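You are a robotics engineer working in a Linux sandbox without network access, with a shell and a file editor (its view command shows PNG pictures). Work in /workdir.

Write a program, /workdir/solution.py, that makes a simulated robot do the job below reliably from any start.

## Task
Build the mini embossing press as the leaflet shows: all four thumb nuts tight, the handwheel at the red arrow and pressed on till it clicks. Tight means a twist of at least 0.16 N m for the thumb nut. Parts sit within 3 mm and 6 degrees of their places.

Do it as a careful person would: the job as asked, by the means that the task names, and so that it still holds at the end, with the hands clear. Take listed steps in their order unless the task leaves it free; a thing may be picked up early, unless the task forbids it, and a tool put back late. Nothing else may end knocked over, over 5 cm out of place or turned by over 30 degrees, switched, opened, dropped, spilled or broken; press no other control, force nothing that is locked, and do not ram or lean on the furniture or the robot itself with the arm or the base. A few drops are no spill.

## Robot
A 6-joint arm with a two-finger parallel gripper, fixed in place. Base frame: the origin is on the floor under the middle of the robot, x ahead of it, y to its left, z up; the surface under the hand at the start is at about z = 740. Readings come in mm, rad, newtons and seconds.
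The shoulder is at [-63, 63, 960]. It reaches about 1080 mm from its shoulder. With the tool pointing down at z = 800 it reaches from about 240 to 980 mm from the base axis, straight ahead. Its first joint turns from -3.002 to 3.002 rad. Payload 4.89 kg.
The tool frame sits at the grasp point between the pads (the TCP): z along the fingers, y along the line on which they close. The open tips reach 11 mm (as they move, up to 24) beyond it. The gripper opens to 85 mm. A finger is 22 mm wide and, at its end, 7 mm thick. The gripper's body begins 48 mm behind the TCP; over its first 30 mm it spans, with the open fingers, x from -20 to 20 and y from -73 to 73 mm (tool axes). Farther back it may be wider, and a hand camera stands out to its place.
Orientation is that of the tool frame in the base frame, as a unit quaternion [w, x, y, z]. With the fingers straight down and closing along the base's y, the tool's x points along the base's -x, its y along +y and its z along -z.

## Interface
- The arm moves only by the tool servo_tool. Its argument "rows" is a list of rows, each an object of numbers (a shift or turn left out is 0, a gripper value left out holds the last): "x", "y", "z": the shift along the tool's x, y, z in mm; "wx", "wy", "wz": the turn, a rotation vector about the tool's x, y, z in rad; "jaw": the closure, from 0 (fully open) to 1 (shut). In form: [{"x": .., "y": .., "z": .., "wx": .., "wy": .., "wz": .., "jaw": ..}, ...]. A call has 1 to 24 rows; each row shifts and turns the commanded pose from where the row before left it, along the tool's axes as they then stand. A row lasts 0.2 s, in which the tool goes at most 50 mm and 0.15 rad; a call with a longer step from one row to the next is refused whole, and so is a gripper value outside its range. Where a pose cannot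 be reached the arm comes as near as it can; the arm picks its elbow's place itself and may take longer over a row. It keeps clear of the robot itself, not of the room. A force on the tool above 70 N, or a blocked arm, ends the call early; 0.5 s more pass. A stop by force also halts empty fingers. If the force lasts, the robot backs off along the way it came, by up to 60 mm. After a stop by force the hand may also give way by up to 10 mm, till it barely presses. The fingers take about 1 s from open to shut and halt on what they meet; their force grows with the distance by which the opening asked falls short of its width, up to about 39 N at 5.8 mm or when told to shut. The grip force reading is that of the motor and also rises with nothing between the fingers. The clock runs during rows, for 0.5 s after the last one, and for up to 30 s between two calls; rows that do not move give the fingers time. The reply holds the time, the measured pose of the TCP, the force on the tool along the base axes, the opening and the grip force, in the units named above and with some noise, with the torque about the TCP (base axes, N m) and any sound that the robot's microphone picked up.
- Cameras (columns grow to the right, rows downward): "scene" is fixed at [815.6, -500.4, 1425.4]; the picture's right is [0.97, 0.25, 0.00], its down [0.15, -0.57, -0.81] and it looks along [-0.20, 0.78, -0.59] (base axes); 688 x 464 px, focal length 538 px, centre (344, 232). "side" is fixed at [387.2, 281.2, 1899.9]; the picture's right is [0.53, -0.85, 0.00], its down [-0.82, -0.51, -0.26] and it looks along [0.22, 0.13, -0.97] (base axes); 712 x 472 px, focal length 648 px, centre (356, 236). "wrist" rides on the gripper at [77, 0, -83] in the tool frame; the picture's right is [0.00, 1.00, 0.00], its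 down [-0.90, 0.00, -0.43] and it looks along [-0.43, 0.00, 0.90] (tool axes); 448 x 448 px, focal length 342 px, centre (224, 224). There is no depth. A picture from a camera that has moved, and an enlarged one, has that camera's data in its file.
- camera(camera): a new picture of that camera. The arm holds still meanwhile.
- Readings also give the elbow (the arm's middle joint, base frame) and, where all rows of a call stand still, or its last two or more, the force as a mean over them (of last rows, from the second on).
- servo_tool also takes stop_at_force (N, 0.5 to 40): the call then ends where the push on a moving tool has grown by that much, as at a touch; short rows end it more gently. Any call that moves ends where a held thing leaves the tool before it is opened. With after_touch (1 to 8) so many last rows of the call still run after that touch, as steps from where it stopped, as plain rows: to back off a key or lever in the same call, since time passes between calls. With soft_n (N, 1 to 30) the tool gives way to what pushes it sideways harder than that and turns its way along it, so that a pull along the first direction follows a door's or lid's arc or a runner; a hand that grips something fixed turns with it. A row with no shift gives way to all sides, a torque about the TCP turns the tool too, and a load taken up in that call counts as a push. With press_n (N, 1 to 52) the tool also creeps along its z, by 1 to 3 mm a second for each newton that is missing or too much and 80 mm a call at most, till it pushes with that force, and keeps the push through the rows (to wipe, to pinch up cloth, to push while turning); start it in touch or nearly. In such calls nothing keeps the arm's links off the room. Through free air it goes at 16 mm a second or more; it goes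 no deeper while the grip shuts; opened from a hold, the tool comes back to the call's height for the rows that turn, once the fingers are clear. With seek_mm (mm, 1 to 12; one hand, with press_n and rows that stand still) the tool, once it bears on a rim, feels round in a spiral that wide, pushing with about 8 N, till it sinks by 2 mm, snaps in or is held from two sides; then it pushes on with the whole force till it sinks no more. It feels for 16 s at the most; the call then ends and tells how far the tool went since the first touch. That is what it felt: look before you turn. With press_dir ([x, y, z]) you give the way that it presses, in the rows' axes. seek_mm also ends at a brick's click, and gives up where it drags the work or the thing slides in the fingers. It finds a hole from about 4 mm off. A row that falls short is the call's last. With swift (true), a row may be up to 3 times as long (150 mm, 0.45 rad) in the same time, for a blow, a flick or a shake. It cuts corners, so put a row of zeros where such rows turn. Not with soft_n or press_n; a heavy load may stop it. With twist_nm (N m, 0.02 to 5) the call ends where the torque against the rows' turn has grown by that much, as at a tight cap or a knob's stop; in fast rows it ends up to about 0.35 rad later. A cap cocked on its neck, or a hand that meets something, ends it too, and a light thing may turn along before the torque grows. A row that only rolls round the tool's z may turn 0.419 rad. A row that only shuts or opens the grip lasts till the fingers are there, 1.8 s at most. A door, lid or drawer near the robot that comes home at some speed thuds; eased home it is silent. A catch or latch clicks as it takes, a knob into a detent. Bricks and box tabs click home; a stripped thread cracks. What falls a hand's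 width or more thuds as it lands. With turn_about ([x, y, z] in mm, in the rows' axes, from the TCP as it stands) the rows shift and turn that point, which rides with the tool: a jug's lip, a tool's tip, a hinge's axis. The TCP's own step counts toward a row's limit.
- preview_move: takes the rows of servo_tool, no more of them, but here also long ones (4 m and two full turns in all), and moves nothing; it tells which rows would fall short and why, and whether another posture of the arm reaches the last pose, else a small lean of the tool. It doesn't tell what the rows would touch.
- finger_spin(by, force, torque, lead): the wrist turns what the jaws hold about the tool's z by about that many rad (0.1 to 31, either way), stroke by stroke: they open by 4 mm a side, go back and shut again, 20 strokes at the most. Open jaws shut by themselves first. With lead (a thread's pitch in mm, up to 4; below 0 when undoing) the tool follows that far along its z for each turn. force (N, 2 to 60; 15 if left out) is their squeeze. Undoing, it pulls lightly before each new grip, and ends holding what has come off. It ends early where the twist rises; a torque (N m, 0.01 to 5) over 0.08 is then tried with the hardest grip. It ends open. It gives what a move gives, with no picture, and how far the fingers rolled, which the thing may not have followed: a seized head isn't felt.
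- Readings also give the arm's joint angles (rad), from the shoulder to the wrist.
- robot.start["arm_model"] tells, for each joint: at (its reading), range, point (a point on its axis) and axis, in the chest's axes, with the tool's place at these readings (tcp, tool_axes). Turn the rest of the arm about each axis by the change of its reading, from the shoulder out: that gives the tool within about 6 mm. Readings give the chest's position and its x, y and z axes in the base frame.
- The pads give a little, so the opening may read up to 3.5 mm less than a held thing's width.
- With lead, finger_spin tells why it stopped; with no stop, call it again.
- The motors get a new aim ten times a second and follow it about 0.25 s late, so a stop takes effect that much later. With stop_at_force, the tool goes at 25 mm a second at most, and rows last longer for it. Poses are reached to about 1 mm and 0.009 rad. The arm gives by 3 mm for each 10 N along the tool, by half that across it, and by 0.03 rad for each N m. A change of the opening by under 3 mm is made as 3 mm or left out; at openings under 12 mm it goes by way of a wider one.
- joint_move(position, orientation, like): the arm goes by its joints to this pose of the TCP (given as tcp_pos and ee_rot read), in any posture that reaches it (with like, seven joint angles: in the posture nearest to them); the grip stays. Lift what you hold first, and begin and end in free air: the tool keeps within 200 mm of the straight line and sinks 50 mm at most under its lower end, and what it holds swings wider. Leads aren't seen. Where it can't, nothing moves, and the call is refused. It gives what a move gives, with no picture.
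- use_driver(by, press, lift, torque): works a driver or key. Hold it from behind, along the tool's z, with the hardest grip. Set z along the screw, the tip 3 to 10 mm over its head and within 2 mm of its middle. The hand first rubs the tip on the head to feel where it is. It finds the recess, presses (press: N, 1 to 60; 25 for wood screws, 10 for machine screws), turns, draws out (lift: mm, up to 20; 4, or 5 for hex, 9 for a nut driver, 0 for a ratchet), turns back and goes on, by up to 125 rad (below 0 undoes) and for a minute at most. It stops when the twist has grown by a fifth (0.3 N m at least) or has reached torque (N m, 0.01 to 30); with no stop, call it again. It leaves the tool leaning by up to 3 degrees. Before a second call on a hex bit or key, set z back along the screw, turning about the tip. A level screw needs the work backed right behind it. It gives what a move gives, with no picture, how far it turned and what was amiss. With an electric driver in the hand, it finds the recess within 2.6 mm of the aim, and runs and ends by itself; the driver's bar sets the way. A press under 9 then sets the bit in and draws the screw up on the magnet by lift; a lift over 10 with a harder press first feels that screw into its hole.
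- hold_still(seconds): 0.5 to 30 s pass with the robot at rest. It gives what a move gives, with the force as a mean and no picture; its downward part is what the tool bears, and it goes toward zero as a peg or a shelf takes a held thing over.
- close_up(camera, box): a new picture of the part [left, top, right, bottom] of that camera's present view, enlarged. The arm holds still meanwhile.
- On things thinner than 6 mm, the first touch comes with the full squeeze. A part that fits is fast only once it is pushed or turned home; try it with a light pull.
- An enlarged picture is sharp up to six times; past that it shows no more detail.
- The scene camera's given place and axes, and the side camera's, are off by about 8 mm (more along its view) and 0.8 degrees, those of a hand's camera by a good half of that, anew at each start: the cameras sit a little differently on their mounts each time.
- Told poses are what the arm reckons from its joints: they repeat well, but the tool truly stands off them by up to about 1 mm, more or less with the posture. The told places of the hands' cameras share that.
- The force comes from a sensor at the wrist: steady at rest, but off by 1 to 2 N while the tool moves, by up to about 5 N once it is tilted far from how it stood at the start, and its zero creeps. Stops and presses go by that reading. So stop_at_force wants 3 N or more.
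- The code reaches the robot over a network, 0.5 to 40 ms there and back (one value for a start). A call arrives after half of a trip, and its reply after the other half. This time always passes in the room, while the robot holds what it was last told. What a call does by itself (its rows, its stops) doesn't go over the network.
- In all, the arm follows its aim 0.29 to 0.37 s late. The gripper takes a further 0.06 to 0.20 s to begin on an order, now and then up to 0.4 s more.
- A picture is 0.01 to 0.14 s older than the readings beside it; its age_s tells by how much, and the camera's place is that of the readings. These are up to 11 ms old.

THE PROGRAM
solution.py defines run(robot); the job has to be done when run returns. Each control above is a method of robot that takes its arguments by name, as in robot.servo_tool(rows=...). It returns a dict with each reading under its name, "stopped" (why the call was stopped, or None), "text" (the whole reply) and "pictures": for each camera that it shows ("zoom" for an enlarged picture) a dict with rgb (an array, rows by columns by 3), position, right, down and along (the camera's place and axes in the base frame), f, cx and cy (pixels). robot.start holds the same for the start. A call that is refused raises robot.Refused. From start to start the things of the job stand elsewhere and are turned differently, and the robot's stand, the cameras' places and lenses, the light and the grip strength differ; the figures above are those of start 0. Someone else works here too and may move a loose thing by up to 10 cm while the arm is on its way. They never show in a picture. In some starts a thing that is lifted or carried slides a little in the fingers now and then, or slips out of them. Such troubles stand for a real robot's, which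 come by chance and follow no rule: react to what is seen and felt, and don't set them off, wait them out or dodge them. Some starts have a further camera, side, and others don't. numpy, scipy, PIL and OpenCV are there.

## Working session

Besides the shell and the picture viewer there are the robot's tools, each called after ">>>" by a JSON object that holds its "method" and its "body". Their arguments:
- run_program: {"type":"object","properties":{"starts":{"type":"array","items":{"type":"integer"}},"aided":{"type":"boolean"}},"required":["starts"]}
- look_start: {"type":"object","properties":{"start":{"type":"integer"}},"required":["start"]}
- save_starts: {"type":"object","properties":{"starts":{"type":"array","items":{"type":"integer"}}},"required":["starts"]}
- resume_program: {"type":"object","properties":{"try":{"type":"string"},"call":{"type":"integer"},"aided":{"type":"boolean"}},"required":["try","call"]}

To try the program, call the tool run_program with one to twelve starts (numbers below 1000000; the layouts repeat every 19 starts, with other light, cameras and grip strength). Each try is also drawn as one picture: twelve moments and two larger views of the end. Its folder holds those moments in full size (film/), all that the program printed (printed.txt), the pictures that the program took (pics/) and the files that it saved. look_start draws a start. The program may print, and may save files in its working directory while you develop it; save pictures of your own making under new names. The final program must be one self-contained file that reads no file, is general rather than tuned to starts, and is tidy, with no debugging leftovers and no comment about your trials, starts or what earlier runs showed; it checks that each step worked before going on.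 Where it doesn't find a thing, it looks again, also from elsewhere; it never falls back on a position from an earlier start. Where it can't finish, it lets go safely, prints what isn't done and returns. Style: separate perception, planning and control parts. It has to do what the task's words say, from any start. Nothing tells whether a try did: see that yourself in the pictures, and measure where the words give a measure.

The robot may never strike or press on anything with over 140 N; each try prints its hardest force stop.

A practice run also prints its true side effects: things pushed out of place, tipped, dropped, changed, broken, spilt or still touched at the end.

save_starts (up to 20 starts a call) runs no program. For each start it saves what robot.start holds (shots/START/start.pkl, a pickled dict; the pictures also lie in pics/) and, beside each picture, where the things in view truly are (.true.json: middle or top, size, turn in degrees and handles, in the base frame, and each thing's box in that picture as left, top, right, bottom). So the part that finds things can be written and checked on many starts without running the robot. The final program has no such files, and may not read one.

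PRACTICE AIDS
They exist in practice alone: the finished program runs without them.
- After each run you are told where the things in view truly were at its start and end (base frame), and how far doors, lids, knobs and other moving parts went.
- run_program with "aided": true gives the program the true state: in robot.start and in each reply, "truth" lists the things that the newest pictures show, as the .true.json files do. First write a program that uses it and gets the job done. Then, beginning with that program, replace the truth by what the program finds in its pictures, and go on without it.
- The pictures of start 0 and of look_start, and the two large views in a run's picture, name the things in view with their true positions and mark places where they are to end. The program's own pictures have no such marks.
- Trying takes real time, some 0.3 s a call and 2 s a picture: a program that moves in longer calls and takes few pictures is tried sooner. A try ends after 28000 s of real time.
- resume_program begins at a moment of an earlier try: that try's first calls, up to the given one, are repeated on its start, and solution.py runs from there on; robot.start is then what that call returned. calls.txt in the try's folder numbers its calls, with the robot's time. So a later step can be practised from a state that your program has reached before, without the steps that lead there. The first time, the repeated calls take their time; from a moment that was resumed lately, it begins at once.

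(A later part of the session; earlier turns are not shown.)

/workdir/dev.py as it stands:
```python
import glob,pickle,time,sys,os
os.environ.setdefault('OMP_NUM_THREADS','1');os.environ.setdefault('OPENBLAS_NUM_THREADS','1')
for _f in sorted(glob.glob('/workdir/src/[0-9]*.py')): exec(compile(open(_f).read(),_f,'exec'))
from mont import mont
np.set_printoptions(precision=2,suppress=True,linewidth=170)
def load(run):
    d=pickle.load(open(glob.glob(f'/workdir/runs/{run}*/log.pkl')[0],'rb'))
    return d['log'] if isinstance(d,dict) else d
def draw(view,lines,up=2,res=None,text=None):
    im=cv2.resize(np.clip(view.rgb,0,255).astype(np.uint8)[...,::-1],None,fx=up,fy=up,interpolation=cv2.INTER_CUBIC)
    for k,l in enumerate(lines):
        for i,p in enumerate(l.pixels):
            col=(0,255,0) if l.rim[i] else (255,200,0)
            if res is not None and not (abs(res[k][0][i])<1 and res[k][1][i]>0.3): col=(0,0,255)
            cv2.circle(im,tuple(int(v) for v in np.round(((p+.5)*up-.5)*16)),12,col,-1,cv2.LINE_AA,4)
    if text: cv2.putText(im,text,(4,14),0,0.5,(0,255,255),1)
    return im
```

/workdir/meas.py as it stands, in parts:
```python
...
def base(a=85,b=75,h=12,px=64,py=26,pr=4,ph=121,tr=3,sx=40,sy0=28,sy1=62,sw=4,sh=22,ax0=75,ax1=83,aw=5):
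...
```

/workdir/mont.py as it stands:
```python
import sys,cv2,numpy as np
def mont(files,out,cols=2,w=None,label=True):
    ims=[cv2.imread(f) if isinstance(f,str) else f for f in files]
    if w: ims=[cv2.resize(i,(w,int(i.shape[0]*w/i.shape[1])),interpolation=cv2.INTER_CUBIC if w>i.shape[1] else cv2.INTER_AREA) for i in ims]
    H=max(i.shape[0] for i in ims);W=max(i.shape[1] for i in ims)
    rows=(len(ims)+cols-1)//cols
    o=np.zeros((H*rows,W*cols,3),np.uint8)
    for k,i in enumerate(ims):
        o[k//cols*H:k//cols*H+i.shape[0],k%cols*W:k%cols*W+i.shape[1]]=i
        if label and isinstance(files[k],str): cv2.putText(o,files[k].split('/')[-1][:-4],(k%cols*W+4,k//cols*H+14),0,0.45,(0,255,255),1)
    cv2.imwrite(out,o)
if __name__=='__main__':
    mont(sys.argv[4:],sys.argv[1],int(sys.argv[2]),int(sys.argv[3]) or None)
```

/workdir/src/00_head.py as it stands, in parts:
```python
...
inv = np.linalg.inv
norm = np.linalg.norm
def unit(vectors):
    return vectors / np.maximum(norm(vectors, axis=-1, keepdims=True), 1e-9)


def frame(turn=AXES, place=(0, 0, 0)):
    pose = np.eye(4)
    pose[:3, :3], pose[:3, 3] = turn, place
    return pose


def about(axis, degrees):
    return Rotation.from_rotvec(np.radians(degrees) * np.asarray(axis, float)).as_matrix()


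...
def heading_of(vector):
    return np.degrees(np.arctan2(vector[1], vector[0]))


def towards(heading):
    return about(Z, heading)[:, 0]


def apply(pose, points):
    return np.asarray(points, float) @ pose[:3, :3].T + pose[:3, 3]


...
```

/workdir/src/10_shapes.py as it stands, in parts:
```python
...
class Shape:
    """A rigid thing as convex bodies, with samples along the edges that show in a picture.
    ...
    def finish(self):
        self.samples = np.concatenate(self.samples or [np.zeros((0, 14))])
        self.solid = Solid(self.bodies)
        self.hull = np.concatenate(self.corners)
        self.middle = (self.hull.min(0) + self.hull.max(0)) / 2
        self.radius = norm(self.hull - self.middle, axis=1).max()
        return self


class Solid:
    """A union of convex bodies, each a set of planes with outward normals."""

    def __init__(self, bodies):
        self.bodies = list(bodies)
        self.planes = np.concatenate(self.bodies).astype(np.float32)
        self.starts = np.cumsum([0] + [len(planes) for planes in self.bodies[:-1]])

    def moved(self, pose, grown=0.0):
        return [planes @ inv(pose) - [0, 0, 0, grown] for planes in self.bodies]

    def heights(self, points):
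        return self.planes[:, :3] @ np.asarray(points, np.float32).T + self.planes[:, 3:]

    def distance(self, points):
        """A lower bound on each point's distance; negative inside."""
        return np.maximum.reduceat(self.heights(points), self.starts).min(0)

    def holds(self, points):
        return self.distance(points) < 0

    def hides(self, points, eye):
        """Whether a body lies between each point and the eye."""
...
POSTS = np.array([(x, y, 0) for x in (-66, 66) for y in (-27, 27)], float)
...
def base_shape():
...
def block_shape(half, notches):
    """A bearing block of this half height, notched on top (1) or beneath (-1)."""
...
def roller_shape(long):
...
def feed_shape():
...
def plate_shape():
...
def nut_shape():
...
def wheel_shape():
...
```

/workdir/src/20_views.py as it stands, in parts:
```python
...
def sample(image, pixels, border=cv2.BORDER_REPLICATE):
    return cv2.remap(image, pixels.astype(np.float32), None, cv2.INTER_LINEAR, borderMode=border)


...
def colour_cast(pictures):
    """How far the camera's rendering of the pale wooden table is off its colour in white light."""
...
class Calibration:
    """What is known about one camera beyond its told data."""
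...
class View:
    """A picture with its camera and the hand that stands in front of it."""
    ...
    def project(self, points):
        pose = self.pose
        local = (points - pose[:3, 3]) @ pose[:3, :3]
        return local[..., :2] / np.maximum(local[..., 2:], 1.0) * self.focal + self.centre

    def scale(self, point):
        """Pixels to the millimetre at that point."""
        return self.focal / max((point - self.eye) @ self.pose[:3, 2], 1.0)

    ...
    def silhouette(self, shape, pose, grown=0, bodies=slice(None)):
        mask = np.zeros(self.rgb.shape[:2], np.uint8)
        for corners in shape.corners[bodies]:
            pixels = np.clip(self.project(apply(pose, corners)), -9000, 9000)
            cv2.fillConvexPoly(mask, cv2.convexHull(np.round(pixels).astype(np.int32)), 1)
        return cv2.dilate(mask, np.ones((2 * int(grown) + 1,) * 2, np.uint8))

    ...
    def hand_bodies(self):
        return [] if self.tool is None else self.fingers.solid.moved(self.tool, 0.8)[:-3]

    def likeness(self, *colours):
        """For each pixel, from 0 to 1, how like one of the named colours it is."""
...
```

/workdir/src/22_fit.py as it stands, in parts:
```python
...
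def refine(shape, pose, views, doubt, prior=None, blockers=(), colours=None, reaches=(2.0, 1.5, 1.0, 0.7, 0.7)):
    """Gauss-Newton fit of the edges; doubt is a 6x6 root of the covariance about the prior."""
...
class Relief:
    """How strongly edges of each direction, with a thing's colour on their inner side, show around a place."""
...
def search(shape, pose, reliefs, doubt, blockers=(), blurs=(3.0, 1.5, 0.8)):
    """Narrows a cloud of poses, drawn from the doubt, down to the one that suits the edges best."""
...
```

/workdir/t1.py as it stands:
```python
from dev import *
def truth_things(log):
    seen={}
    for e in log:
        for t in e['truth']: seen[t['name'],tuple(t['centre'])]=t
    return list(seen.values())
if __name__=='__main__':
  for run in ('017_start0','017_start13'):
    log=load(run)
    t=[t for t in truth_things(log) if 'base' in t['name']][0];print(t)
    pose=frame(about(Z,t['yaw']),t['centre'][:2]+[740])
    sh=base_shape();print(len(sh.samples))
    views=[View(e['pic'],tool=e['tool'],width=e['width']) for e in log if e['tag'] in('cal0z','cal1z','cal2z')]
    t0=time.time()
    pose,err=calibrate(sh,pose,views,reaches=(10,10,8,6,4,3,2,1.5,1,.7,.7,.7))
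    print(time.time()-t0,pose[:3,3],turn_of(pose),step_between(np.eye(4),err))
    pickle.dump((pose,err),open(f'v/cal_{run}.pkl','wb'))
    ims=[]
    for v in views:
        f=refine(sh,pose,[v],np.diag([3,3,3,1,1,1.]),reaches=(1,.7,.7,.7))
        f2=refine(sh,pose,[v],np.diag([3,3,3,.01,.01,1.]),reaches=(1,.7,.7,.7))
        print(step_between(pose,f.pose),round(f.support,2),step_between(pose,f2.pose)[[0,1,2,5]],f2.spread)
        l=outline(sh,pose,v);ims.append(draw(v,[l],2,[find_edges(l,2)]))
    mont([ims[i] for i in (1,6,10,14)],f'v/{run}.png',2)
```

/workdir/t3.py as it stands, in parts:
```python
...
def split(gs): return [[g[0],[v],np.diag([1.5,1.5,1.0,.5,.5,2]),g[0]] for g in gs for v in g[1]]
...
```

```bash
cd /workdir; python - <<'E'
s=open('src/10_shapes.py').read()
s=s.replace('''        self.radius = norm(self.hull - self.middle, axis=1).max()
        return self
''','''        self.radius = norm(self.hull - self.middle, axis=1).max()
        return self

    def carrying(self, other, pose):
        """This shape with the bodies of another on it, which hide its edges but add none."""
        shape = Shape()
        shape.samples, shape.bodies = [self.samples], self.bodies + other.solid.moved(pose)
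        shape.corners = self.corners + [apply(pose, corners) for corners in other.corners]
        return shape.finish()

    @functools.cached_property
    def skin(self):
        """Points all over the surface; they lie closer together on small bodies."""
        points = list(self.corners)
        for planes, corners in zip(self.bodies, self.corners):
            low, high = corners.min(0), corners.max(0)
            spacing = np.clip(np.sort(high - low)[1] / 5, 4, 12)
            grid = np.array(list(itertools.product(*map(np.linspace, low, high, ((high - low) / spacing + 2).astype(int)))))
            grid = grid[abs((grid @ planes[:, :3].T + planes[:, 3]).max(1)) < 0.6 * spacing]
            for _ in range(3):
                heights = grid @ planes[:, :3].T + planes[:, 3]
                grid = grid - heights.max(1)[:, None] * planes[heights.argmax(1), :3]
            points.append(grid)
        points = np.concatenate(points)
        return points[self.solid.distance(points) > -1]
''')
open('src/10_shapes.py','w').write(s)
E
cat > src/12_kinds.py <<'E'
@dataclass
class Grip:
    """A way to take a thing, in its own axes: where the finger tips meet it and along which line they close."""
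    tips: tuple
    across: np.ndarray
    width: float
    cost: float = 0.0
    leans: tuple = tuple(range(-180, 180, 15))


@dataclass(eq=False)
class Kind:
    """A kind of part: its looks, the directions in it that may point up, and its places on the base."""
    name: str
    shape: Shape
    hue: tuple
    colours: tuple
    ups: tuple
    alike: tuple = (AXES,)
    places: tuple = ((0, 0, 0),)
    mark: tuple = None


HALF_TURN = (AXES, about(Z, 180))
NOT_GROUND = ("neutral", "rosy", "teal", "brass")
BASE = Kind("base", base_shape(), NOT_GROUND, ("neutral",), (Z,), mark=((79, 0, 16), "rosy", 180))
FOOT = Kind("foot bearing", block_shape(16.95, (1,)), ("neutral",), ("neutral",), (Z, X, -Z, Y), HALF_TURN,
            ((66, 0, 33), (-66, 0, 33)))
LONG = Kind("long drive roller", roller_shape(True), ("neutral",), ("neutral",), (Z,), places=((0, 0, 49.4),))
FEED = Kind("feed table", feed_shape(), ("teal",), ("teal",), (Z, -Z, unit(Y + 0.32 * Z), X), HALF_TURN,
            ((0, 45, 16), (0, -45, 16)))
DOUBLE = Kind("double bearing", block_shape(16.95, (1, -1)), ("rosy",), ("rosy",), (Z, X, Y),
              HALF_TURN + (about(X, 180), about(Y, 180)), ((66, 0, 67), (-66, 0, 67)))
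IDLE = Kind("short idle roller", roller_shape(False), ("neutral",), ("neutral",), (Z,), HALF_TURN, ((0, 0, 83.4),))
CAP = Kind("bearing cap", block_shape(9, (-1,)), ("neutral",), ("neutral",), (Z, X, -Z), HALF_TURN,
           ((66, 0, 93), (-66, 0, 93)))
PLATE = Kind("handle plate", plate_shape(), ("cream",), ("neutral", "teal"), (Z,), HALF_TURN, ((0, 0, 102),))
NUT = Kind("thumb nut", nut_shape(), ("brass",), ("brass",), (Z, towards(15), -Z),
           tuple(about(Z, 30 * k) for k in range(12)), tuple(POSTS + 116 * Z))
WHEEL = Kind("handwheel", wheel_shape(), ("rosy",), ("rosy",), (Z,), places=((91.6, 0, 49.4),),
             mark=((33, 0, 31), "neutral", 5))

ORDER = (FOOT, LONG, FEED, DOUBLE, IDLE, CAP, PLATE, NUT, WHEEL)
LOOKALIKES = ((BASE,), (PLATE,), (WHEEL,), (FEED,), (LONG, IDLE), (DOUBLE,), (FOOT, CAP), (NUT,))
TABLE_HEIGHT, MAT_THICKNESS = 740.0, 8.0


@dataclass(eq=False)
class Thing:
    kind: Kind
    pose: np.ndarray
    shape: Shape = None

    def __post_init__(self):
        self.shape = self.shape or self.kind.shape

    @property
    def centre(self):
        return apply(self.pose, self.shape.middle)
E
cat > src/24_find.py <<'E'
class Grid:
    """Square cells over a level rectangle."""

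    CELL = 2.0

    def __init__(self, low, high):
        self.low = np.asarray(low[:2], float)
        self.size = tuple(int(n) for n in (high[:2] - self.low) / self.CELL + 1)

    @functools.cached_property
    def places(self):
        return np.dstack(np.mgrid[:self.size[1], :self.size[0]][::-1]).astype(np.float32) * self.CELL + self.low

    def cells(self, points):
        return (np.asarray(points)[..., :2] - self.low) / self.CELL

    def read(self, image, points):
        cells = np.clip(self.cells(points) + 0.5, 0, np.subtract(self.size, 1)).astype(int)
        return image[cells[..., 1], cells[..., 0]]

    def filled(self, points):
        """The mask of the convex hull of these points."""
        hull = cv2.convexHull(np.round(self.cells(points)).astype(np.int32))
        return cv2.fillConvexPoly(np.zeros(self.size[::-1], np.uint8), hull, 1) > 0

    def flatten(self, view, image, height):
        """The picture as it would look from straight above if all in it lay at that height."""
        lens = np.array([[view.focal, 0, view.centre[0]], [0, view.focal, view.centre[1]], [0, 0, 1]])
        plane = np.array([[self.CELL, 0, self.low[0]], [0, self.CELL, self.low[1]], [0, 0, height], [0, 0, 1]])
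        return cv2.warpPerspective(image, lens @ inv(view.pose)[:3] @ plane, self.size,
                                   flags=cv2.INTER_LINEAR | cv2.WARP_INVERSE_MAP)

    def cover(self, views, masks, colours, height):
        """The share of the views in which each cell has these colours, and the number that see it."""
        total = sum(self.flatten(v, np.dstack([v.likeness(*colours) * m, m]), height) for v, m in zip(views, masks))
        return total[..., 0] / np.maximum(total[..., 1], 0.5), total[..., 1]


def opened(mask, size):
    """The mask without whatever is narrower than this many cells."""
    disc = cv2.getStructuringElement(cv2.MORPH_ELLIPSE, (size, size))
    return cv2.morphologyEx(mask.astype(np.uint8), cv2.MORPH_OPEN, disc) > 0


def depth_in(mask):
    """How far each cell lies inside the mask."""
    return cv2.distanceTransform(mask.astype(np.uint8), cv2.DIST_L2, 5) * Grid.CELL


def blobs(mask, least):
    """The connected parts of the mask that have at least this area, largest first."""
    _, labels, stats, _ = cv2.connectedComponentsWithStats(mask.astype(np.uint8), connectivity=4)
    areas = stats[1:, cv2.CC_STAT_AREA] * Grid.CELL ** 2
    return [labels == k + 1 for k in np.argsort(-areas) if areas[k] >= least]


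def unhidden(view, things):
    """1 where neither the hand nor one of the things shows."""
    mask = view.clear
    for thing in things:
        mask = mask * (1 - view.silhouette(thing.shape, thing.pose, 1 + 2.5 * min(view.scale(thing.centre), 4)))
    return mask


def bodies_before(thing, views, things):
    """The bodies of those other things that may hide this one in a view."""
    def in_line(other):
        for view in views:
            here, there = thing.centre - view.eye, other.centre - view.eye
            if norm(unit(here) - unit(there)) < thing.shape.radius / norm(here) + other.shape.radius / norm(there):
                return True
        return False

    return [body for other in things if other is not thing and in_line(other) for body in other.shape.solid.moved(other.pose)]


def share_seen(thing, view, blockers):
    """How much of the thing's surface that faces the camera is in the picture and unhidden."""
    points = apply(thing.pose, thing.shape.skin[::1 + len(thing.shape.skin) // 150])
    seen = view.inside(view.project(points))
    blockers = view.hand_bodies() + list(blockers)
    if blockers and seen.any():
        seen &= ~Solid(blockers).hides(points + 3 * unit(view.eye - points), view.eye)
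    return seen.mean()


def best_views(thing, views, things, least=0.6, count=3):
    """Up to that many views from different places that show the thing well."""
    rated = []
    for view in views:
        if view.inside(view.project(thing.centre)):
            share = share_seen(thing, view, bodies_before(thing, [view], things))
            rated.append((share ** 3 * np.sqrt(view.scale(thing.centre)) * (share >= least), view))
    chosen = []
    for worth, view in sorted(rated, key=lambda pair: -pair[0]):
        if worth > 0 and len(chosen) < count and all(norm(view.eye - other.eye) > 30 for other in chosen):
            chosen.append(view)
    return chosen


def colour_share(thing, views):
    """How much of the thing's silhouette has its colours."""
    masks = [view.silhouette(thing.shape, thing.pose) * view.clear for view in views]
    return sum((m * v.likeness(*thing.kind.colours)).sum() for m, v in zip(masks, views)) / max(sum(map(np.sum, masks)), 1)


def turned_to_mark(thing, views):
    """The pose turned about its own axis so that the kind's coloured mark lies where the pictures show it."""
    point, colour, step = thing.kind.mark
    poses = [thing.pose @ frame(about(Z, angle)) for angle in range(0, 360, step)]
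    points, shown = np.array([apply(pose, point) for pose in poses]), 0
    for view in views:
        blurred = cv2.GaussianBlur(view.likeness(colour) * view.clear, (0, 0), 2 * min(view.scale(thing.centre), 5))
        shown = shown + sample(blurred, view.project(points)[None], cv2.BORDER_CONSTANT)[0]
    return poses[np.argmax(shown)]


def locate(thing, views, things, doubt, reliefs=None):
    """Fits a thing whose pose is known up to the doubt (mm and degrees, in outer axes)."""
    shape, kind, blockers = thing.shape, thing.kind, bodies_before(thing, views, things)
    reliefs = {} if reliefs is None else reliefs
    for view in views:
        if (view, kind.colours) not in reliefs:
            reliefs[view, kind.colours] = Relief(view, thing.centre, shape.radius + 25, kind.colours)
    root = np.diag(np.asarray(doubt, float))
    pose = search(shape, thing.pose, [reliefs[view, kind.colours] for view in views], root, blockers)
    if kind.mark:
        pose = turned_to_mark(Thing(kind, pose, shape), views)
    root[3:5] *= 1 if kind is BASE else 2
    return refine(shape, pose, views, root, None, blockers, kind.colours)


def upright(up):
    """The turn that makes this direction in a thing point up."""
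    return about(X, 180) if up[2] < -0.999 else Rotation.align_vectors([Z], [up])[0].as_matrix()


@functools.lru_cache(maxsize=None)
def stencils(kind, rest):
    """For many headings the turn of a resting part, and a filter that answers to its footprint."""
    half, result = int(kind.shape.radius / Grid.CELL) + 7, []
    grid = Grid(np.full(2, -half * Grid.CELL), np.full(2, half * Grid.CELL))
    for heading in np.arange(0, 180, min(15, 300 / kind.shape.radius)):
        turn = about(Z, heading) @ upright(kind.ups[rest])
        inside = np.any([grid.filled((corners - kind.shape.middle) @ turn.T) for corners in kind.shape.corners], axis=0)
        ring = abs(depth_in(~inside) - 7) < 4
        result.append((turn, (inside / inside.sum() - ring / ring.sum()).astype(np.float32)))
    return result


def guesses(kinds, grid, cover, blob, ground):
    """Poses in which parts of these kinds, resting at that height, would give the blob; best first."""
    rows, columns = np.nonzero(blob)
    top, left = max(rows.min() - 60, 0), max(columns.min() - 60, 0)
    window = np.s_[top:rows.max() + 61, left:columns.max() + 61]
    cover, near, result = cover[window], depth_in(~blob[window]) < 12, []
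    for kind in kinds:
        for rest in range(len(kind.ups)):
            answers = [(cv2.filter2D(cover, -1, stencil, borderType=cv2.BORDER_CONSTANT) * near, turn)
                       for turn, stencil in stencils(kind, rest)]
            answer, turn = max(answers, key=lambda pair: pair[0].max())
            row, column = np.unravel_index(answer.argmax(), answer.shape)
            middle = np.r_[grid.places[top + row, left + column], ground - ((kind.shape.hull - kind.shape.middle) @ turn[2]).min()]
            same = kind.mark or any(np.allclose(turn @ alike, about(Z, 180) @ turn, atol=0.01) for alike in kind.alike)
            for turn in [turn] if same else [turn, about(Z, 180) @ turn]:
                result.append((answer.max(), Thing(kind, frame(turn, middle - turn @ kind.shape.middle))))
    result.sort(key=lambda pair: -pair[0])
    return [thing for answer, thing in result if answer > max(0.3, 0.6 * result[0][0])]


def recognise(candidates, views, things, ground):
    """The one of the rival guesses that the edges bear out best, or None."""
    views, reliefs, results = best_views(candidates[0], views, things, 0.75), {}, []
    for guess in candidates if views else []:
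        tilt = 0.1 if guess.kind is BASE else min(12, 450 / guess.shape.radius)
        fit = locate(guess, views, things, (5, 5, 6, tilt, tilt, min(15, 450 / guess.shape.radius)), reliefs)
        thing = Thing(guess.kind, fit.pose, guess.shape)
        trace("  guess", guess.kind.name, np.round(thing.centre), np.round(fit.pose[2, :3], 2), round(fit.support, 2), round(fit.score))
        if fit.support > 0.5 and apply(fit.pose, thing.shape.hull)[:, 2].min() > ground - 12:
            results.append((fit.score, thing))
    thing = max(results, key=lambda pair: pair[0])[1] if results else None
    return thing if thing and (thing.kind is BASE or colour_share(thing, views) > 0.6) else None


def find(kinds, views, things, grid, area, ground):
    """Yields the parts of these similar kinds that rest at about that height and are not among the things."""
    height = ground + (16 if BASE in kinds else 1.2 * np.mean([k.shape.middle[2] - k.shape.hull[:, 2].min() for k in kinds]))
    least = 0.3 * min((stencils(k, rest)[0][1] > 0).sum() for k in kinds for rest in range(len(k.ups))) * Grid.CELL ** 2
    area, things = area.copy(), list(things)
    for _ in range(12):
        cover = grid.cover(views, [unhidden(view, things) for view in views], kinds[0].hue, height)[0] * area
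        for blob in blobs(opened(cover > 0.5, 4), least):
            candidates = guesses(kinds, grid, cover, blob, ground)
            thing = recognise(candidates, views, things, ground) if candidates else None
            if thing:
                things.append(thing)
                yield thing
                break
            area &= ~blob
        else:
            return
E
cat >> src/00_head.py <<'E'


def trace(*words):
    if globals().get("TRACE"):
        print(*words)
E
cat > t10.py <<'E'
from dev import *
import dev
from t1 import truth_things
run=sys.argv[1]; dev.TRACE=len(sys.argv)>3
log=load(run);_,err=pickle.load(open(f'v/cal_{run}.pkl','rb'))
cal=Calibration(err,colour_cast([e['pic'] for e in log if e['tag']=='survey']))
views=[View(e['pic'],cal,e['tool'],e['width']) for e in log if e['tag'] in sys.argv[2].split(',')]
grid=Grid(np.array([100,-300]),np.array([1300,900]))
area=(grid.places.sum(2)>690)&(grid.places[...,0]-grid.places[...,1]>-560)
things=[]
for kinds in LOOKALIKES:
    t0=time.time()
    things+=list(find(kinds,views,things,grid,area,744));print(kinds[0].name,round(time.time()-t0,1))
T=truth_things(log)
for t in things:
    k=min(T,key=lambda k:norm(t.centre-k['centre']))
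    print(t.kind.name,t.centre,t.pose[2,:3],round(heading_of(t.pose[:,0])),'|',k['name'],k['centre'],k['yaw'],k.get('tilt'))
pickle.dump([(t.kind.name,t.pose) for t in things],open(f'v/things_{run}.pkl','wb'))
E
python t10.py 017_start0 survey 1
```

```text
  guess base [683. 398. 799.] [ 0. -0.  1.] 0.81 1028
  guess base [777. 146. 802.] [ 0. -0.  1.] 0.17 -450
base 1.3
  guess handle plate [815. 700. 758.] [ 0.11 -0.09  0.99] 0.41 72
  guess handle plate [798. 171. 776.] [-0.   -0.01  1.  ] 0.86 769
  guess handle plate [559. 865. 766.] [ 0.05 -0.06  1.  ] 0.23 -34
handle plate 0.7
  guess handwheel [915.  79. 760.] [0.01 0.01 1.  ] 0.68 229
  guess handwheel [329. 419. 759.] [-0.01 -0.07  1.  ] 0.12 -280
handwheel 0.3
  guess feed table [833. 291. 778.] [0.01 0.   1.  ] 0.85 515
  guess feed table [844. 291. 783.] [-0.    0.19 -0.98] 0.34 46
  guess feed table [828. 302. 777.] [-0.19  0.75  0.64] 0.3 4
  guess feed table [830. 291. 762.] [0.06 0.98 0.2 ] 0.23 -82
  guess feed table [808. 283. 804.] [ 0.98 -0.18  0.05] 0.21 -73
  guess feed table [812. 283. 790.] [ 0.98  0.18 -0.05] 0.31 9
  guess feed table [659. 754. 791.] [ 0.98  0.15 -0.09] 0.14 -71
  guess feed table [670. 756. 803.] [ 1.   -0.01  0.03] 0.14 -92
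feed table 1.2
  guess short idle roller [630. 746. 758.] [ 0.03 -0.02  1.  ] 0.49 65
  guess long drive roller [640. 735. 756.] [-0.07 -0.08  0.99] 0.44 59
  guess long drive roller [633. 746. 754.] [-0.05  0.08  1.  ] 0.5 72
  guess short idle roller [553. 884. 763.] [-0.12 -0.04  0.99] 0.31 5
  guess long drive roller [540. 885. 763.] [0.11 0.03 0.99] 0.26 -18
  guess long drive roller [539. 886. 759.] [-0.02 -0.    1.  ] 0.21 -37
  guess short idle roller [742.  45. 762.] [-0.03 -0.09  1.  ] 0.46 121
  guess long drive roller [738.  50. 763.] [0.   0.02 1.  ] 0.3 4
  guess long drive roller [740.  47. 761.] [0.06 0.04 1.  ] 0.33 30
  guess short idle roller [780.  89. 761.] [-0.01  0.02  1.  ] 0.58 106
  guess long drive roller [772.  98. 751.] [ 0.03 -0.04  1.  ] 0.46 72
  guess long drive roller [775.  97. 746.] [-0.1   0.03  1.  ] 0.43 58
  guess short idle roller [581. 531. 759.] [0.   0.02 1.  ] 0.28 -12
  guess long drive roller [592. 542. 759.] [0.   0.01 1.  ] 0.24 -46
  guess long drive roller [596. 546. 759.] [ 0.02 -0.07  1.  ] 0.21 -69
  guess short idle roller [474. 436. 767.] [-0.01  0.    1.  ] 0.26 -42
  guess long drive roller [516. 462. 759.] [-0.13 -0.05  0.99] 0.26 -36
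  guess long drive roller [523. 466. 764.] [ 0.01 -0.01  1.  ] 0.2 -95
  guess short idle roller [458. 550. 771.] [-0.02  0.02  1.  ] 0.24 -56
  guess long drive roller [447. 561. 770.] [-0.02  0.01  1.  ] 0.22 -96
  guess long drive roller [450. 558. 765.] [-0.02  0.06  1.  ] 0.16 -157
  guess short idle roller [582. 620. 753.] [ 0.02 -0.04  1.  ] 0.24 -22
  guess long drive roller [597. 627. 751.] [-0.02 -0.03  1.  ] 0.21 -40
  guess long drive roller [600. 633. 766.] [-0.05  0.    1.  ] 0.15 -68
long drive roller 2.5
  guess double bearing [981. 580. 765.] [0.97 0.07 0.21] 0.43 35
  guess double bearing [964. 605. 782.] [-0.22  0.94  0.27] 0.39 16
  guess double bearing [995. 558. 762.] [ 0.19 -0.35  0.92] 0.53 50
  guess double bearing [328. 419. 746.] [ 1.   -0.01  0.03] 0.77 321
  guess double bearing [350. 399. 770.] [ 0.06  1.   -0.06] 0.41 57
  guess double bearing [336. 423. 749.] [-0.04 -0.13  0.99] 0.26 -34
  guess double bearing [516. 544. 780.] [0.03 1.   0.07] 0.45 57
  guess double bearing [529. 558. 767.] [ 0.   -0.01  1.  ] 0.6 210
  guess double bearing [523. 564. 760.] [ 1.   -0.02 -0.03] 0.3 -2
  guess double bearing [681. 721. 784.] [-0.1   0.84  0.54] 0.35 13
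double bearing 0.9
  guess bearing cap [614. 760. 758.] [0.11 0.12 0.99] 0.5 71
  guess bearing cap [615. 762. 754.] [ 0.99  0.1  -0.1 ] 0.56 89
  guess bearing cap [617. 760. 753.] [1.  0.  0.1] 0.51 74
  guess bearing cap [615. 761. 755.] [ 0.11 -0.15 -0.98] 0.53 81
  guess foot bearing [615. 756. 761.] [0.3  0.12 0.94] 0.5 79
  guess foot bearing [616. 759. 756.] [ 0.3  -0.06 -0.95] 0.52 79
  guess foot bearing [624. 765. 754.] [ 0.99 -0.05 -0.1 ] 0.43 50
  guess foot bearing [620. 767. 758.] [0.99 0.03 0.1 ] 0.47 64
  guess foot bearing [903. 716. 782.] [0.04 0.99 0.1 ] 0.2 -11
  guess foot bearing [903. 716. 782.] [-0.04  0.99 -0.1 ] 0.2 -12
  guess foot bearing [658. 701. 759.] [ 0.48 -0.14  0.86] 0.55 99
  guess foot bearing [658. 701. 759.] [ 0.48  0.12 -0.87] 0.6 106
  guess bearing cap [655. 718. 750.] [ 0.99  0.05 -0.1 ] 0.59 102
  guess bearing cap [660. 699. 758.] [ 0.88 -0.02  0.48] 0.64 112
  guess bearing cap [719. 631. 761.] [0.12 0.09 0.99] 0.43 48
  guess bearing cap [719. 631. 760.] [ 0.11 -0.06 -0.99] 0.47 63
  guess foot bearing [617. 794. 782.] [ 0.21  0.97 -0.15] 0.65 89
  guess foot bearing [617. 793. 782.] [-0.2   0.97  0.15] 0.67 82
  guess foot bearing [754. 633. 752.] [1.   0.03 0.05] 0.36 21
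  guess foot bearing [754. 633. 752.] [1.   0.   0.03] 0.34 16
  guess foot bearing [695. 713. 778.] [-0.05  1.    0.04] 0.51 60
  guess foot bearing [692. 711. 781.] [0.05 1.   0.01] 0.46 52
  guess bearing cap [719. 631. 760.] [0.11 0.06 0.99] 0.44 49
  guess bearing cap [719. 631. 761.] [ 0.11 -0.06 -0.99] 0.47 62
  guess foot bearing [720. 634. 756.] [0.31 0.08 0.95] 0.46 62
  guess foot bearing [719. 636. 756.] [ 0.31 -0.14 -0.94] 0.43 46
  guess bearing cap [714. 638. 759.] [ 0.97  0.19 -0.12] 0.49 65
  guess bearing cap [716. 637. 758.] [ 0.97 -0.21  0.12] 0.45 51
  guess foot bearing [765. 631. 752.] [ 0.99 -0.11  0.09] 0.45 43
  guess foot bearing [764. 630. 755.] [ 0.98  0.15 -0.09] 0.44 41
  guess foot bearing [695. 650. 777.] [ 0.47  0.88 -0.08] 0.3 1
  guess foot bearing [684. 661. 781.] [-0.48  0.87 -0.11] 0.34 8
  guess bearing cap [718. 632. 761.] [ 0.11 -0.11  0.99] 0.5 65
  guess bearing cap [719. 631. 760.] [ 0.11 -0.06 -0.99] 0.47 63
  guess foot bearing [720. 634. 756.] [0.31 0.08 0.95] 0.46 61
  guess foot bearing [718. 632. 761.] [ 0.3   0.1  -0.95] 0.5 66
  guess bearing cap [717. 638. 756.] [ 0.98 -0.14 -0.11] 0.54 83
  guess bearing cap [715. 638. 759.] [ 0.97 -0.21  0.12] 0.46 55
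  guess foot bearing [764. 632. 750.] [ 0.99 -0.12  0.1 ] 0.59 108
  guess foot bearing [764. 632. 751.] [ 0.99  0.12 -0.1 ] 0.61 117
  guess foot bearing [621. 797. 790.] [ 0.03  0.99 -0.15] 0.63 101
  guess foot bearing [620. 796. 791.] [-0.    0.99  0.15] 0.64 96
  guess bearing cap [892. 728. 752.] [0.02 0.09 1.  ] 0.27 -9
  guess bearing cap [892. 728. 752.] [ 0.01 -0.09 -1.  ] 0.26 -12
  guess bearing cap [893. 723. 752.] [ 1.   -0.07  0.02] 0.24 -17
  guess bearing cap [893. 723. 752.] [ 1.    0.07 -0.02] 0.24 -17
  guess foot bearing [892. 723. 760.] [-0.07 -0.05  1.  ] 0.29 -2
  guess foot bearing [892. 723. 760.] [-0.02  0.05 -1.  ] 0.29 -2
  guess foot bearing [879. 699. 753.] [ 1.    0.08 -0.  ] 0.27 -8
  guess foot bearing [880. 700. 754.] [ 1.   -0.03  0.01] 0.28 -5
  guess foot bearing [642. 784. 784.] [0.13 0.93 0.34] 0.51 53
  guess foot bearing [642. 785. 782.] [-0.13  0.93 -0.34] 0.46 44
  guess bearing cap [892. 728. 752.] [0.02 0.09 1.  ] 0.27 -9
  guess bearing cap [892. 728. 752.] [ 0.01 -0.09 -1.  ] 0.26 -12
  guess foot bearing [683. 878. 746.] [ 0.99  0.01 -0.14] 0.34 12
  guess foot bearing [684. 879. 746.] [ 0.97 -0.05  0.25] 0.34 9
  guess bearing cap [893. 723. 752.] [ 1.   -0.07  0.02] 0.24 -17
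  guess bearing cap [893. 723. 752.] [ 1.    0.07 -0.02] 0.24 -17
  guess foot bearing [892. 723. 760.] [-0.07 -0.05  1.  ] 0.29 -2
  guess foot bearing [892. 723. 760.] [-0.02  0.05 -1.  ] 0.29 -2
  guess foot bearing [612. 887. 774.] [-0.01  1.    0.09] 0.45 38
  guess foot bearing [611. 886. 776.] [ 0.01  1.   -0.01] 0.41 32
  guess bearing cap [540. 848. 754.] [ 0.16 -0.04  0.99] 0.43 46
  guess bearing cap [543. 849. 760.] [ 0.81  0.02 -0.59] 0.72 130
  guess bearing cap [543. 848. 762.] [0.78 0.2  0.59] 0.56 60
  guess bearing cap [542. 850. 753.] [ 0.19  0.1  -0.98] 0.56 93
  guess foot bearing [587. 887. 753.] [-0.03 -0.01  1.  ] 0.34 13
  guess foot bearing [586. 887. 753.] [-0.03  0.01 -1.  ] 0.33 9
  guess foot bearing [582. 890. 747.] [ 0.97 -0.08 -0.23] 0.29 -4
  guess foot bearing [596. 881. 750.] [ 1.    0.06 -0.01] 0.3 -1
  guess foot bearing [508. 884. 782.] [ 0.16  0.98 -0.11] 0.51 65
  guess foot bearing [508. 884. 782.] [-0.16  0.98  0.11] 0.51 67
  guess foot bearing [581. 890. 743.] [ 0.98  0.2  -0.  ] 0.47 35
  guess foot bearing [577. 888. 747.] [ 0.98 -0.17 -0.02] 0.65 96
  guess foot bearing [592. 868. 751.] [0.07 0.18 0.98] 0.45 41
  guess foot bearing [590. 869. 753.] [-0.01 -0.02 -1.  ] 0.43 27
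  guess bearing cap [592. 870. 748.] [ 0.06 -0.04  1.  ] 0.43 33
  guess bearing cap [591. 869. 743.] [ 1.   -0.02  0.02] 0.56 43
  guess bearing cap [591. 868. 744.] [ 1.    0.03 -0.04] 0.36 11
  guess bearing cap [595. 870. 750.] [-0.06  0.   -1.  ] 0.25 -12
  guess bearing cap [760.  37. 760.] [ 0.96  0.2  -0.17] 0.52 143
  guess bearing cap [758.  37. 764.] [ 1.   -0.03  0.06] 0.56 172
  guess bearing cap [721.  72. 764.] [0.24 0.05 0.97] 0.4 66
  guess bearing cap [721.  73. 761.] [ 0.26  0.03 -0.97] 0.4 75
  guess foot bearing [724.  72. 758.] [0.28 0.13 0.95] 0.34 28
  guess foot bearing [725.  71. 758.] [ 0.27 -0.15 -0.95] 0.41 77
  guess foot bearing [776.  15. 781.] [0.22 0.97 0.1 ] 0.32 12
  guess foot bearing [775.  16. 781.] [-0.22  0.97 -0.07] 0.3 -2
  guess foot bearing [742.  63. 763.] [ 0.94  0.2  -0.27] 0.33 23
  guess foot bearing [742.  63. 763.] [ 0.94 -0.2   0.27] 0.34 27
  guess foot bearing [579. 889. 745.] [0.98 0.2  0.02] 0.67 107
  guess foot bearing [581. 891. 742.] [ 0.98 -0.2  -0.01] 0.47 50
  guess foot bearing [595. 873. 761.] [-0.01  0.13  0.99] 0.47 44
  guess foot bearing [593. 872. 750.] [-0.03  0.13 -0.99] 0.42 26
  guess bearing cap [597. 874. 750.] [-0.05 -0.12  0.99] 0.43 29
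  guess bearing cap [594. 872. 748.] [ 0.96 -0.29  0.02] 0.48 33
  guess bearing cap [596. 874. 749.] [ 0.98  0.21 -0.02] 0.46 32
  guess bearing cap [597. 875. 750.] [-0.07  0.12 -0.99] 0.35 17
  guess foot bearing [564. 875. 779.] [-0.    1.   -0.03] 0.29 -4
  guess foot bearing [567. 873. 781.] [-0.05  0.99 -0.1 ] 0.24 -20
  guess bearing cap [572. 515. 762.] [ 1.   -0.01  0.08] 0.48 174
  guess bearing cap [572. 515. 762.] [ 1.    0.01 -0.08] 0.47 166
  guess foot bearing [572. 515. 768.] [-0.02 -0.01  1.  ] 0.61 327
  guess foot bearing [572. 515. 765.] [-0.08 -0.   -1.  ] 0.61 299
  guess bearing cap [571. 516. 773.] [-0.08  0.01  1.  ] 0.61 288
  guess bearing cap [571. 516. 774.] [-0.08 -0.01 -1.  ] 0.65 355
  guess foot bearing [571. 518. 761.] [ 1.   -0.02  0.08] 0.24 -57
  guess foot bearing [571. 523. 751.] [0.99 0.05 0.1 ] 0.25 -50
  guess foot bearing [555. 502. 791.] [-0.09  1.    0.01] 0.51 127
  guess foot bearing [555. 502. 791.] [ 0.09  1.   -0.02] 0.51 136
  guess foot bearing [488. 442. 769.] [0.01 0.01 1.  ] 0.81 394
  guess foot bearing [488. 442. 769.] [ 0.01 -0.   -1.  ] 0.77 336
  guess bearing cap [488. 442. 776.] [ 0. -0.  1.] 0.7 241
  guess bearing cap [491. 443. 762.] [ 1.   -0.01 -0.02] 0.59 190
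  guess bearing cap [491. 443. 762.] [1.   0.03 0.02] 0.56 173
  guess bearing cap [488. 442. 776.] [ 0.01  0.   -1.  ] 0.74 288
  guess foot bearing [488. 449. 747.] [ 1.   -0.01 -0.  ] 0.38 54
  guess foot bearing [486. 451. 754.] [0.91 0.03 0.41] 0.36 39
  guess foot bearing [470. 433. 788.] [0.02 0.99 0.16] 0.4 52
  guess foot bearing [470. 432. 789.] [-0.01  0.99 -0.16] 0.44 59
  guess bearing cap [465. 534. 759.] [0. 0. 1.] 0.63 338
  guess bearing cap [465. 535. 759.] [ 0.01 -0.01 -1.  ] 0.54 269
  guess foot bearing [465. 534. 751.] [0.   0.01 1.  ] 0.53 257
  guess foot bearing [465. 535. 751.] [ 0.   -0.01 -1.  ] 0.59 302
  guess bearing cap [466. 534. 760.] [1.   0.03 0.01] 0.62 293
  guess bearing cap [465. 534. 759.] [ 1.   -0.03 -0.01] 0.6 285
  guess foot bearing [480. 521. 772.] [-0.02  1.   -0.02] 0.35 36
  guess foot bearing [480. 521. 773.] [0.02 1.   0.02] 0.33 18
  guess foot bearing [473. 541. 766.] [ 0.95  0.   -0.31] 0.35 54
  guess foot bearing [472. 541. 766.] [0.95 0.02 0.31] 0.38 84
foot bearing 9.4
  guess thumb nut [483. 675. 752.] [0.05 0.06 1.  ] 0.79 154
  guess thumb nut [483. 675. 756.] [ 0.05 -0.08 -1.  ] 0.52 100
  guess thumb nut [480. 677. 754.] [0.84 0.42 0.34] 0.49 50
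  guess thumb nut [487. 674. 754.] [0.93 0.27 0.23] 0.53 66
  guess thumb nut [375. 571. 756.] [0.   0.02 1.  ] 0.61 144
  guess thumb nut [375. 571. 759.] [-0.01 -0.05 -1.  ] 0.39 66
  guess thumb nut [377. 573. 758.] [0.94 0.24 0.23] 0.35 23
  guess thumb nut [373. 568. 761.] [ 0.97  0.25 -0.03] 0.32 10
  guess thumb nut [356. 529. 753.] [0.1  0.01 0.99] 0.72 181
  guess thumb nut [356. 529. 756.] [ 0.09 -0.04 -1.  ] 0.46 108
  guess thumb nut [357. 530. 754.] [0.87 0.22 0.44] 0.47 71
  guess thumb nut [354. 524. 756.] [0.88 0.04 0.47] 0.4 39
  guess thumb nut [420. 617. 755.] [0.01 0.06 1.  ] 0.59 135
  guess thumb nut [420. 617. 759.] [ 0.03 -0.06 -1.  ] 0.38 57
  guess thumb nut [424. 618. 757.] [0.95 0.29 0.1 ] 0.43 54
  guess thumb nut [423. 618. 753.] [ 0.93  0.33 -0.16] 0.37 38
thumb nut 1.1
base [682.7  398.17 799.39] [ 0. -0.  1.] 69 | press base [682.0, 397.0, 801.0] 69.0 0
handle plate [798.25 170.94 776.27] [-0.   -0.01  1.  ] 139 | handle plate [798.0, 170.0, 776.0] -41.0 0
handwheel [915.24  79.1  759.71] [0.01 0.01 1.  ] -41 | short idle roller [779.0, 89.0, 763.0] 49.0 90
feed table [833.38 290.92 777.86] [0.01 0.   1.  ] 10 | feed table [833.0, 290.0, 779.0] -170.0 0
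short idle roller [780.05  89.21 760.78] [-0.01  0.02  1.  ] 138 | short idle roller [779.0, 89.0, 763.0] 49.0 90
double bearing [327.91 418.79 745.87] [ 1.   -0.01  0.03] 65 | double bearing [325.0, 420.0, 749.0] -135.0 90
double bearing [529.18 558.17 767.02] [ 0.   -0.01  1.  ] 136 | double bearing [528.0, 559.0, 765.0] -45.0 0
bearing cap [615.34 761.63 754.02] [ 0.99  0.1  -0.1 ] -93 | bearing cap [598.0, 632.0, 753.0] -65.0 7
bearing cap [659.9  699.47 758.27] [ 0.88 -0.02  0.48] -138 | bearing cap [598.0, 632.0, 753.0] -65.0 7
foot bearing [694.91 713.48 778.02] [-0.05  1.    0.04] 134 | bearing cap [598.0, 632.0, 753.0] -65.0 7
foot bearing [763.71 632.05 750.63] [ 0.99  0.12 -0.1 ] 172 | bearing cap [598.0, 632.0, 753.0] -65.0 7
foot bearing [621.35 797.45 790.36] [ 0.03  0.99 -0.15] 54 | bearing cap [598.0, 632.0, 753.0] -65.0 7
foot bearing [641.69 783.79 783.78] [0.13 0.93 0.34] 142 | bearing cap [598.0, 632.0, 753.0] -65.0 7
bearing cap [543.49 849.12 760.26] [ 0.81  0.02 -0.59] -138 | thumb nut [482.0, 673.0, 755.0] 48.0 0
foot bearing [508.23 883.82 781.59] [-0.16  0.98  0.11] -138 | thumb nut [482.0, 673.0, 755.0] 48.0 0
bearing cap [758.17  37.05 764.23] [ 1.   -0.03  0.06] -103 | long drive roller [753.0, 36.0, 763.0] 49.0 90
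bearing cap [571.35 515.76 773.6 ] [-0.08 -0.01 -1.  ] 135 | foot bearing [570.0, 516.0, 765.0] -45.0 0
foot bearing [487.98 441.63 768.73] [0.01 0.01 1.  ] 116 | foot bearing [486.0, 443.0, 765.0] -64.0 0
bearing cap [465.11 534.43 759.41] [0. 0. 1.] 45 | bearing cap [463.0, 535.0, 757.0] -135.0 0
thumb nut [483.44 674.98 751.99] [0.05 0.06 1.  ] -10 | thumb nut [482.0, 673.0, 755.0] 48.0 0
thumb nut [374.58 571.25 755.54] [0.   0.02 1.  ] 13 | thumb nut [373.0, 571.0, 755.0] -135.0 0
thumb nut [356.44 528.58 752.63] [0.1  0.01 0.99] -5 | thumb nut [353.0, 528.0, 755.0] -153.0 0
thumb nut [420.01 616.82 755.26] [0.01 0.06 1.  ] -14 | thumb nut [419.0, 617.0, 755.0] -135.0 0
```

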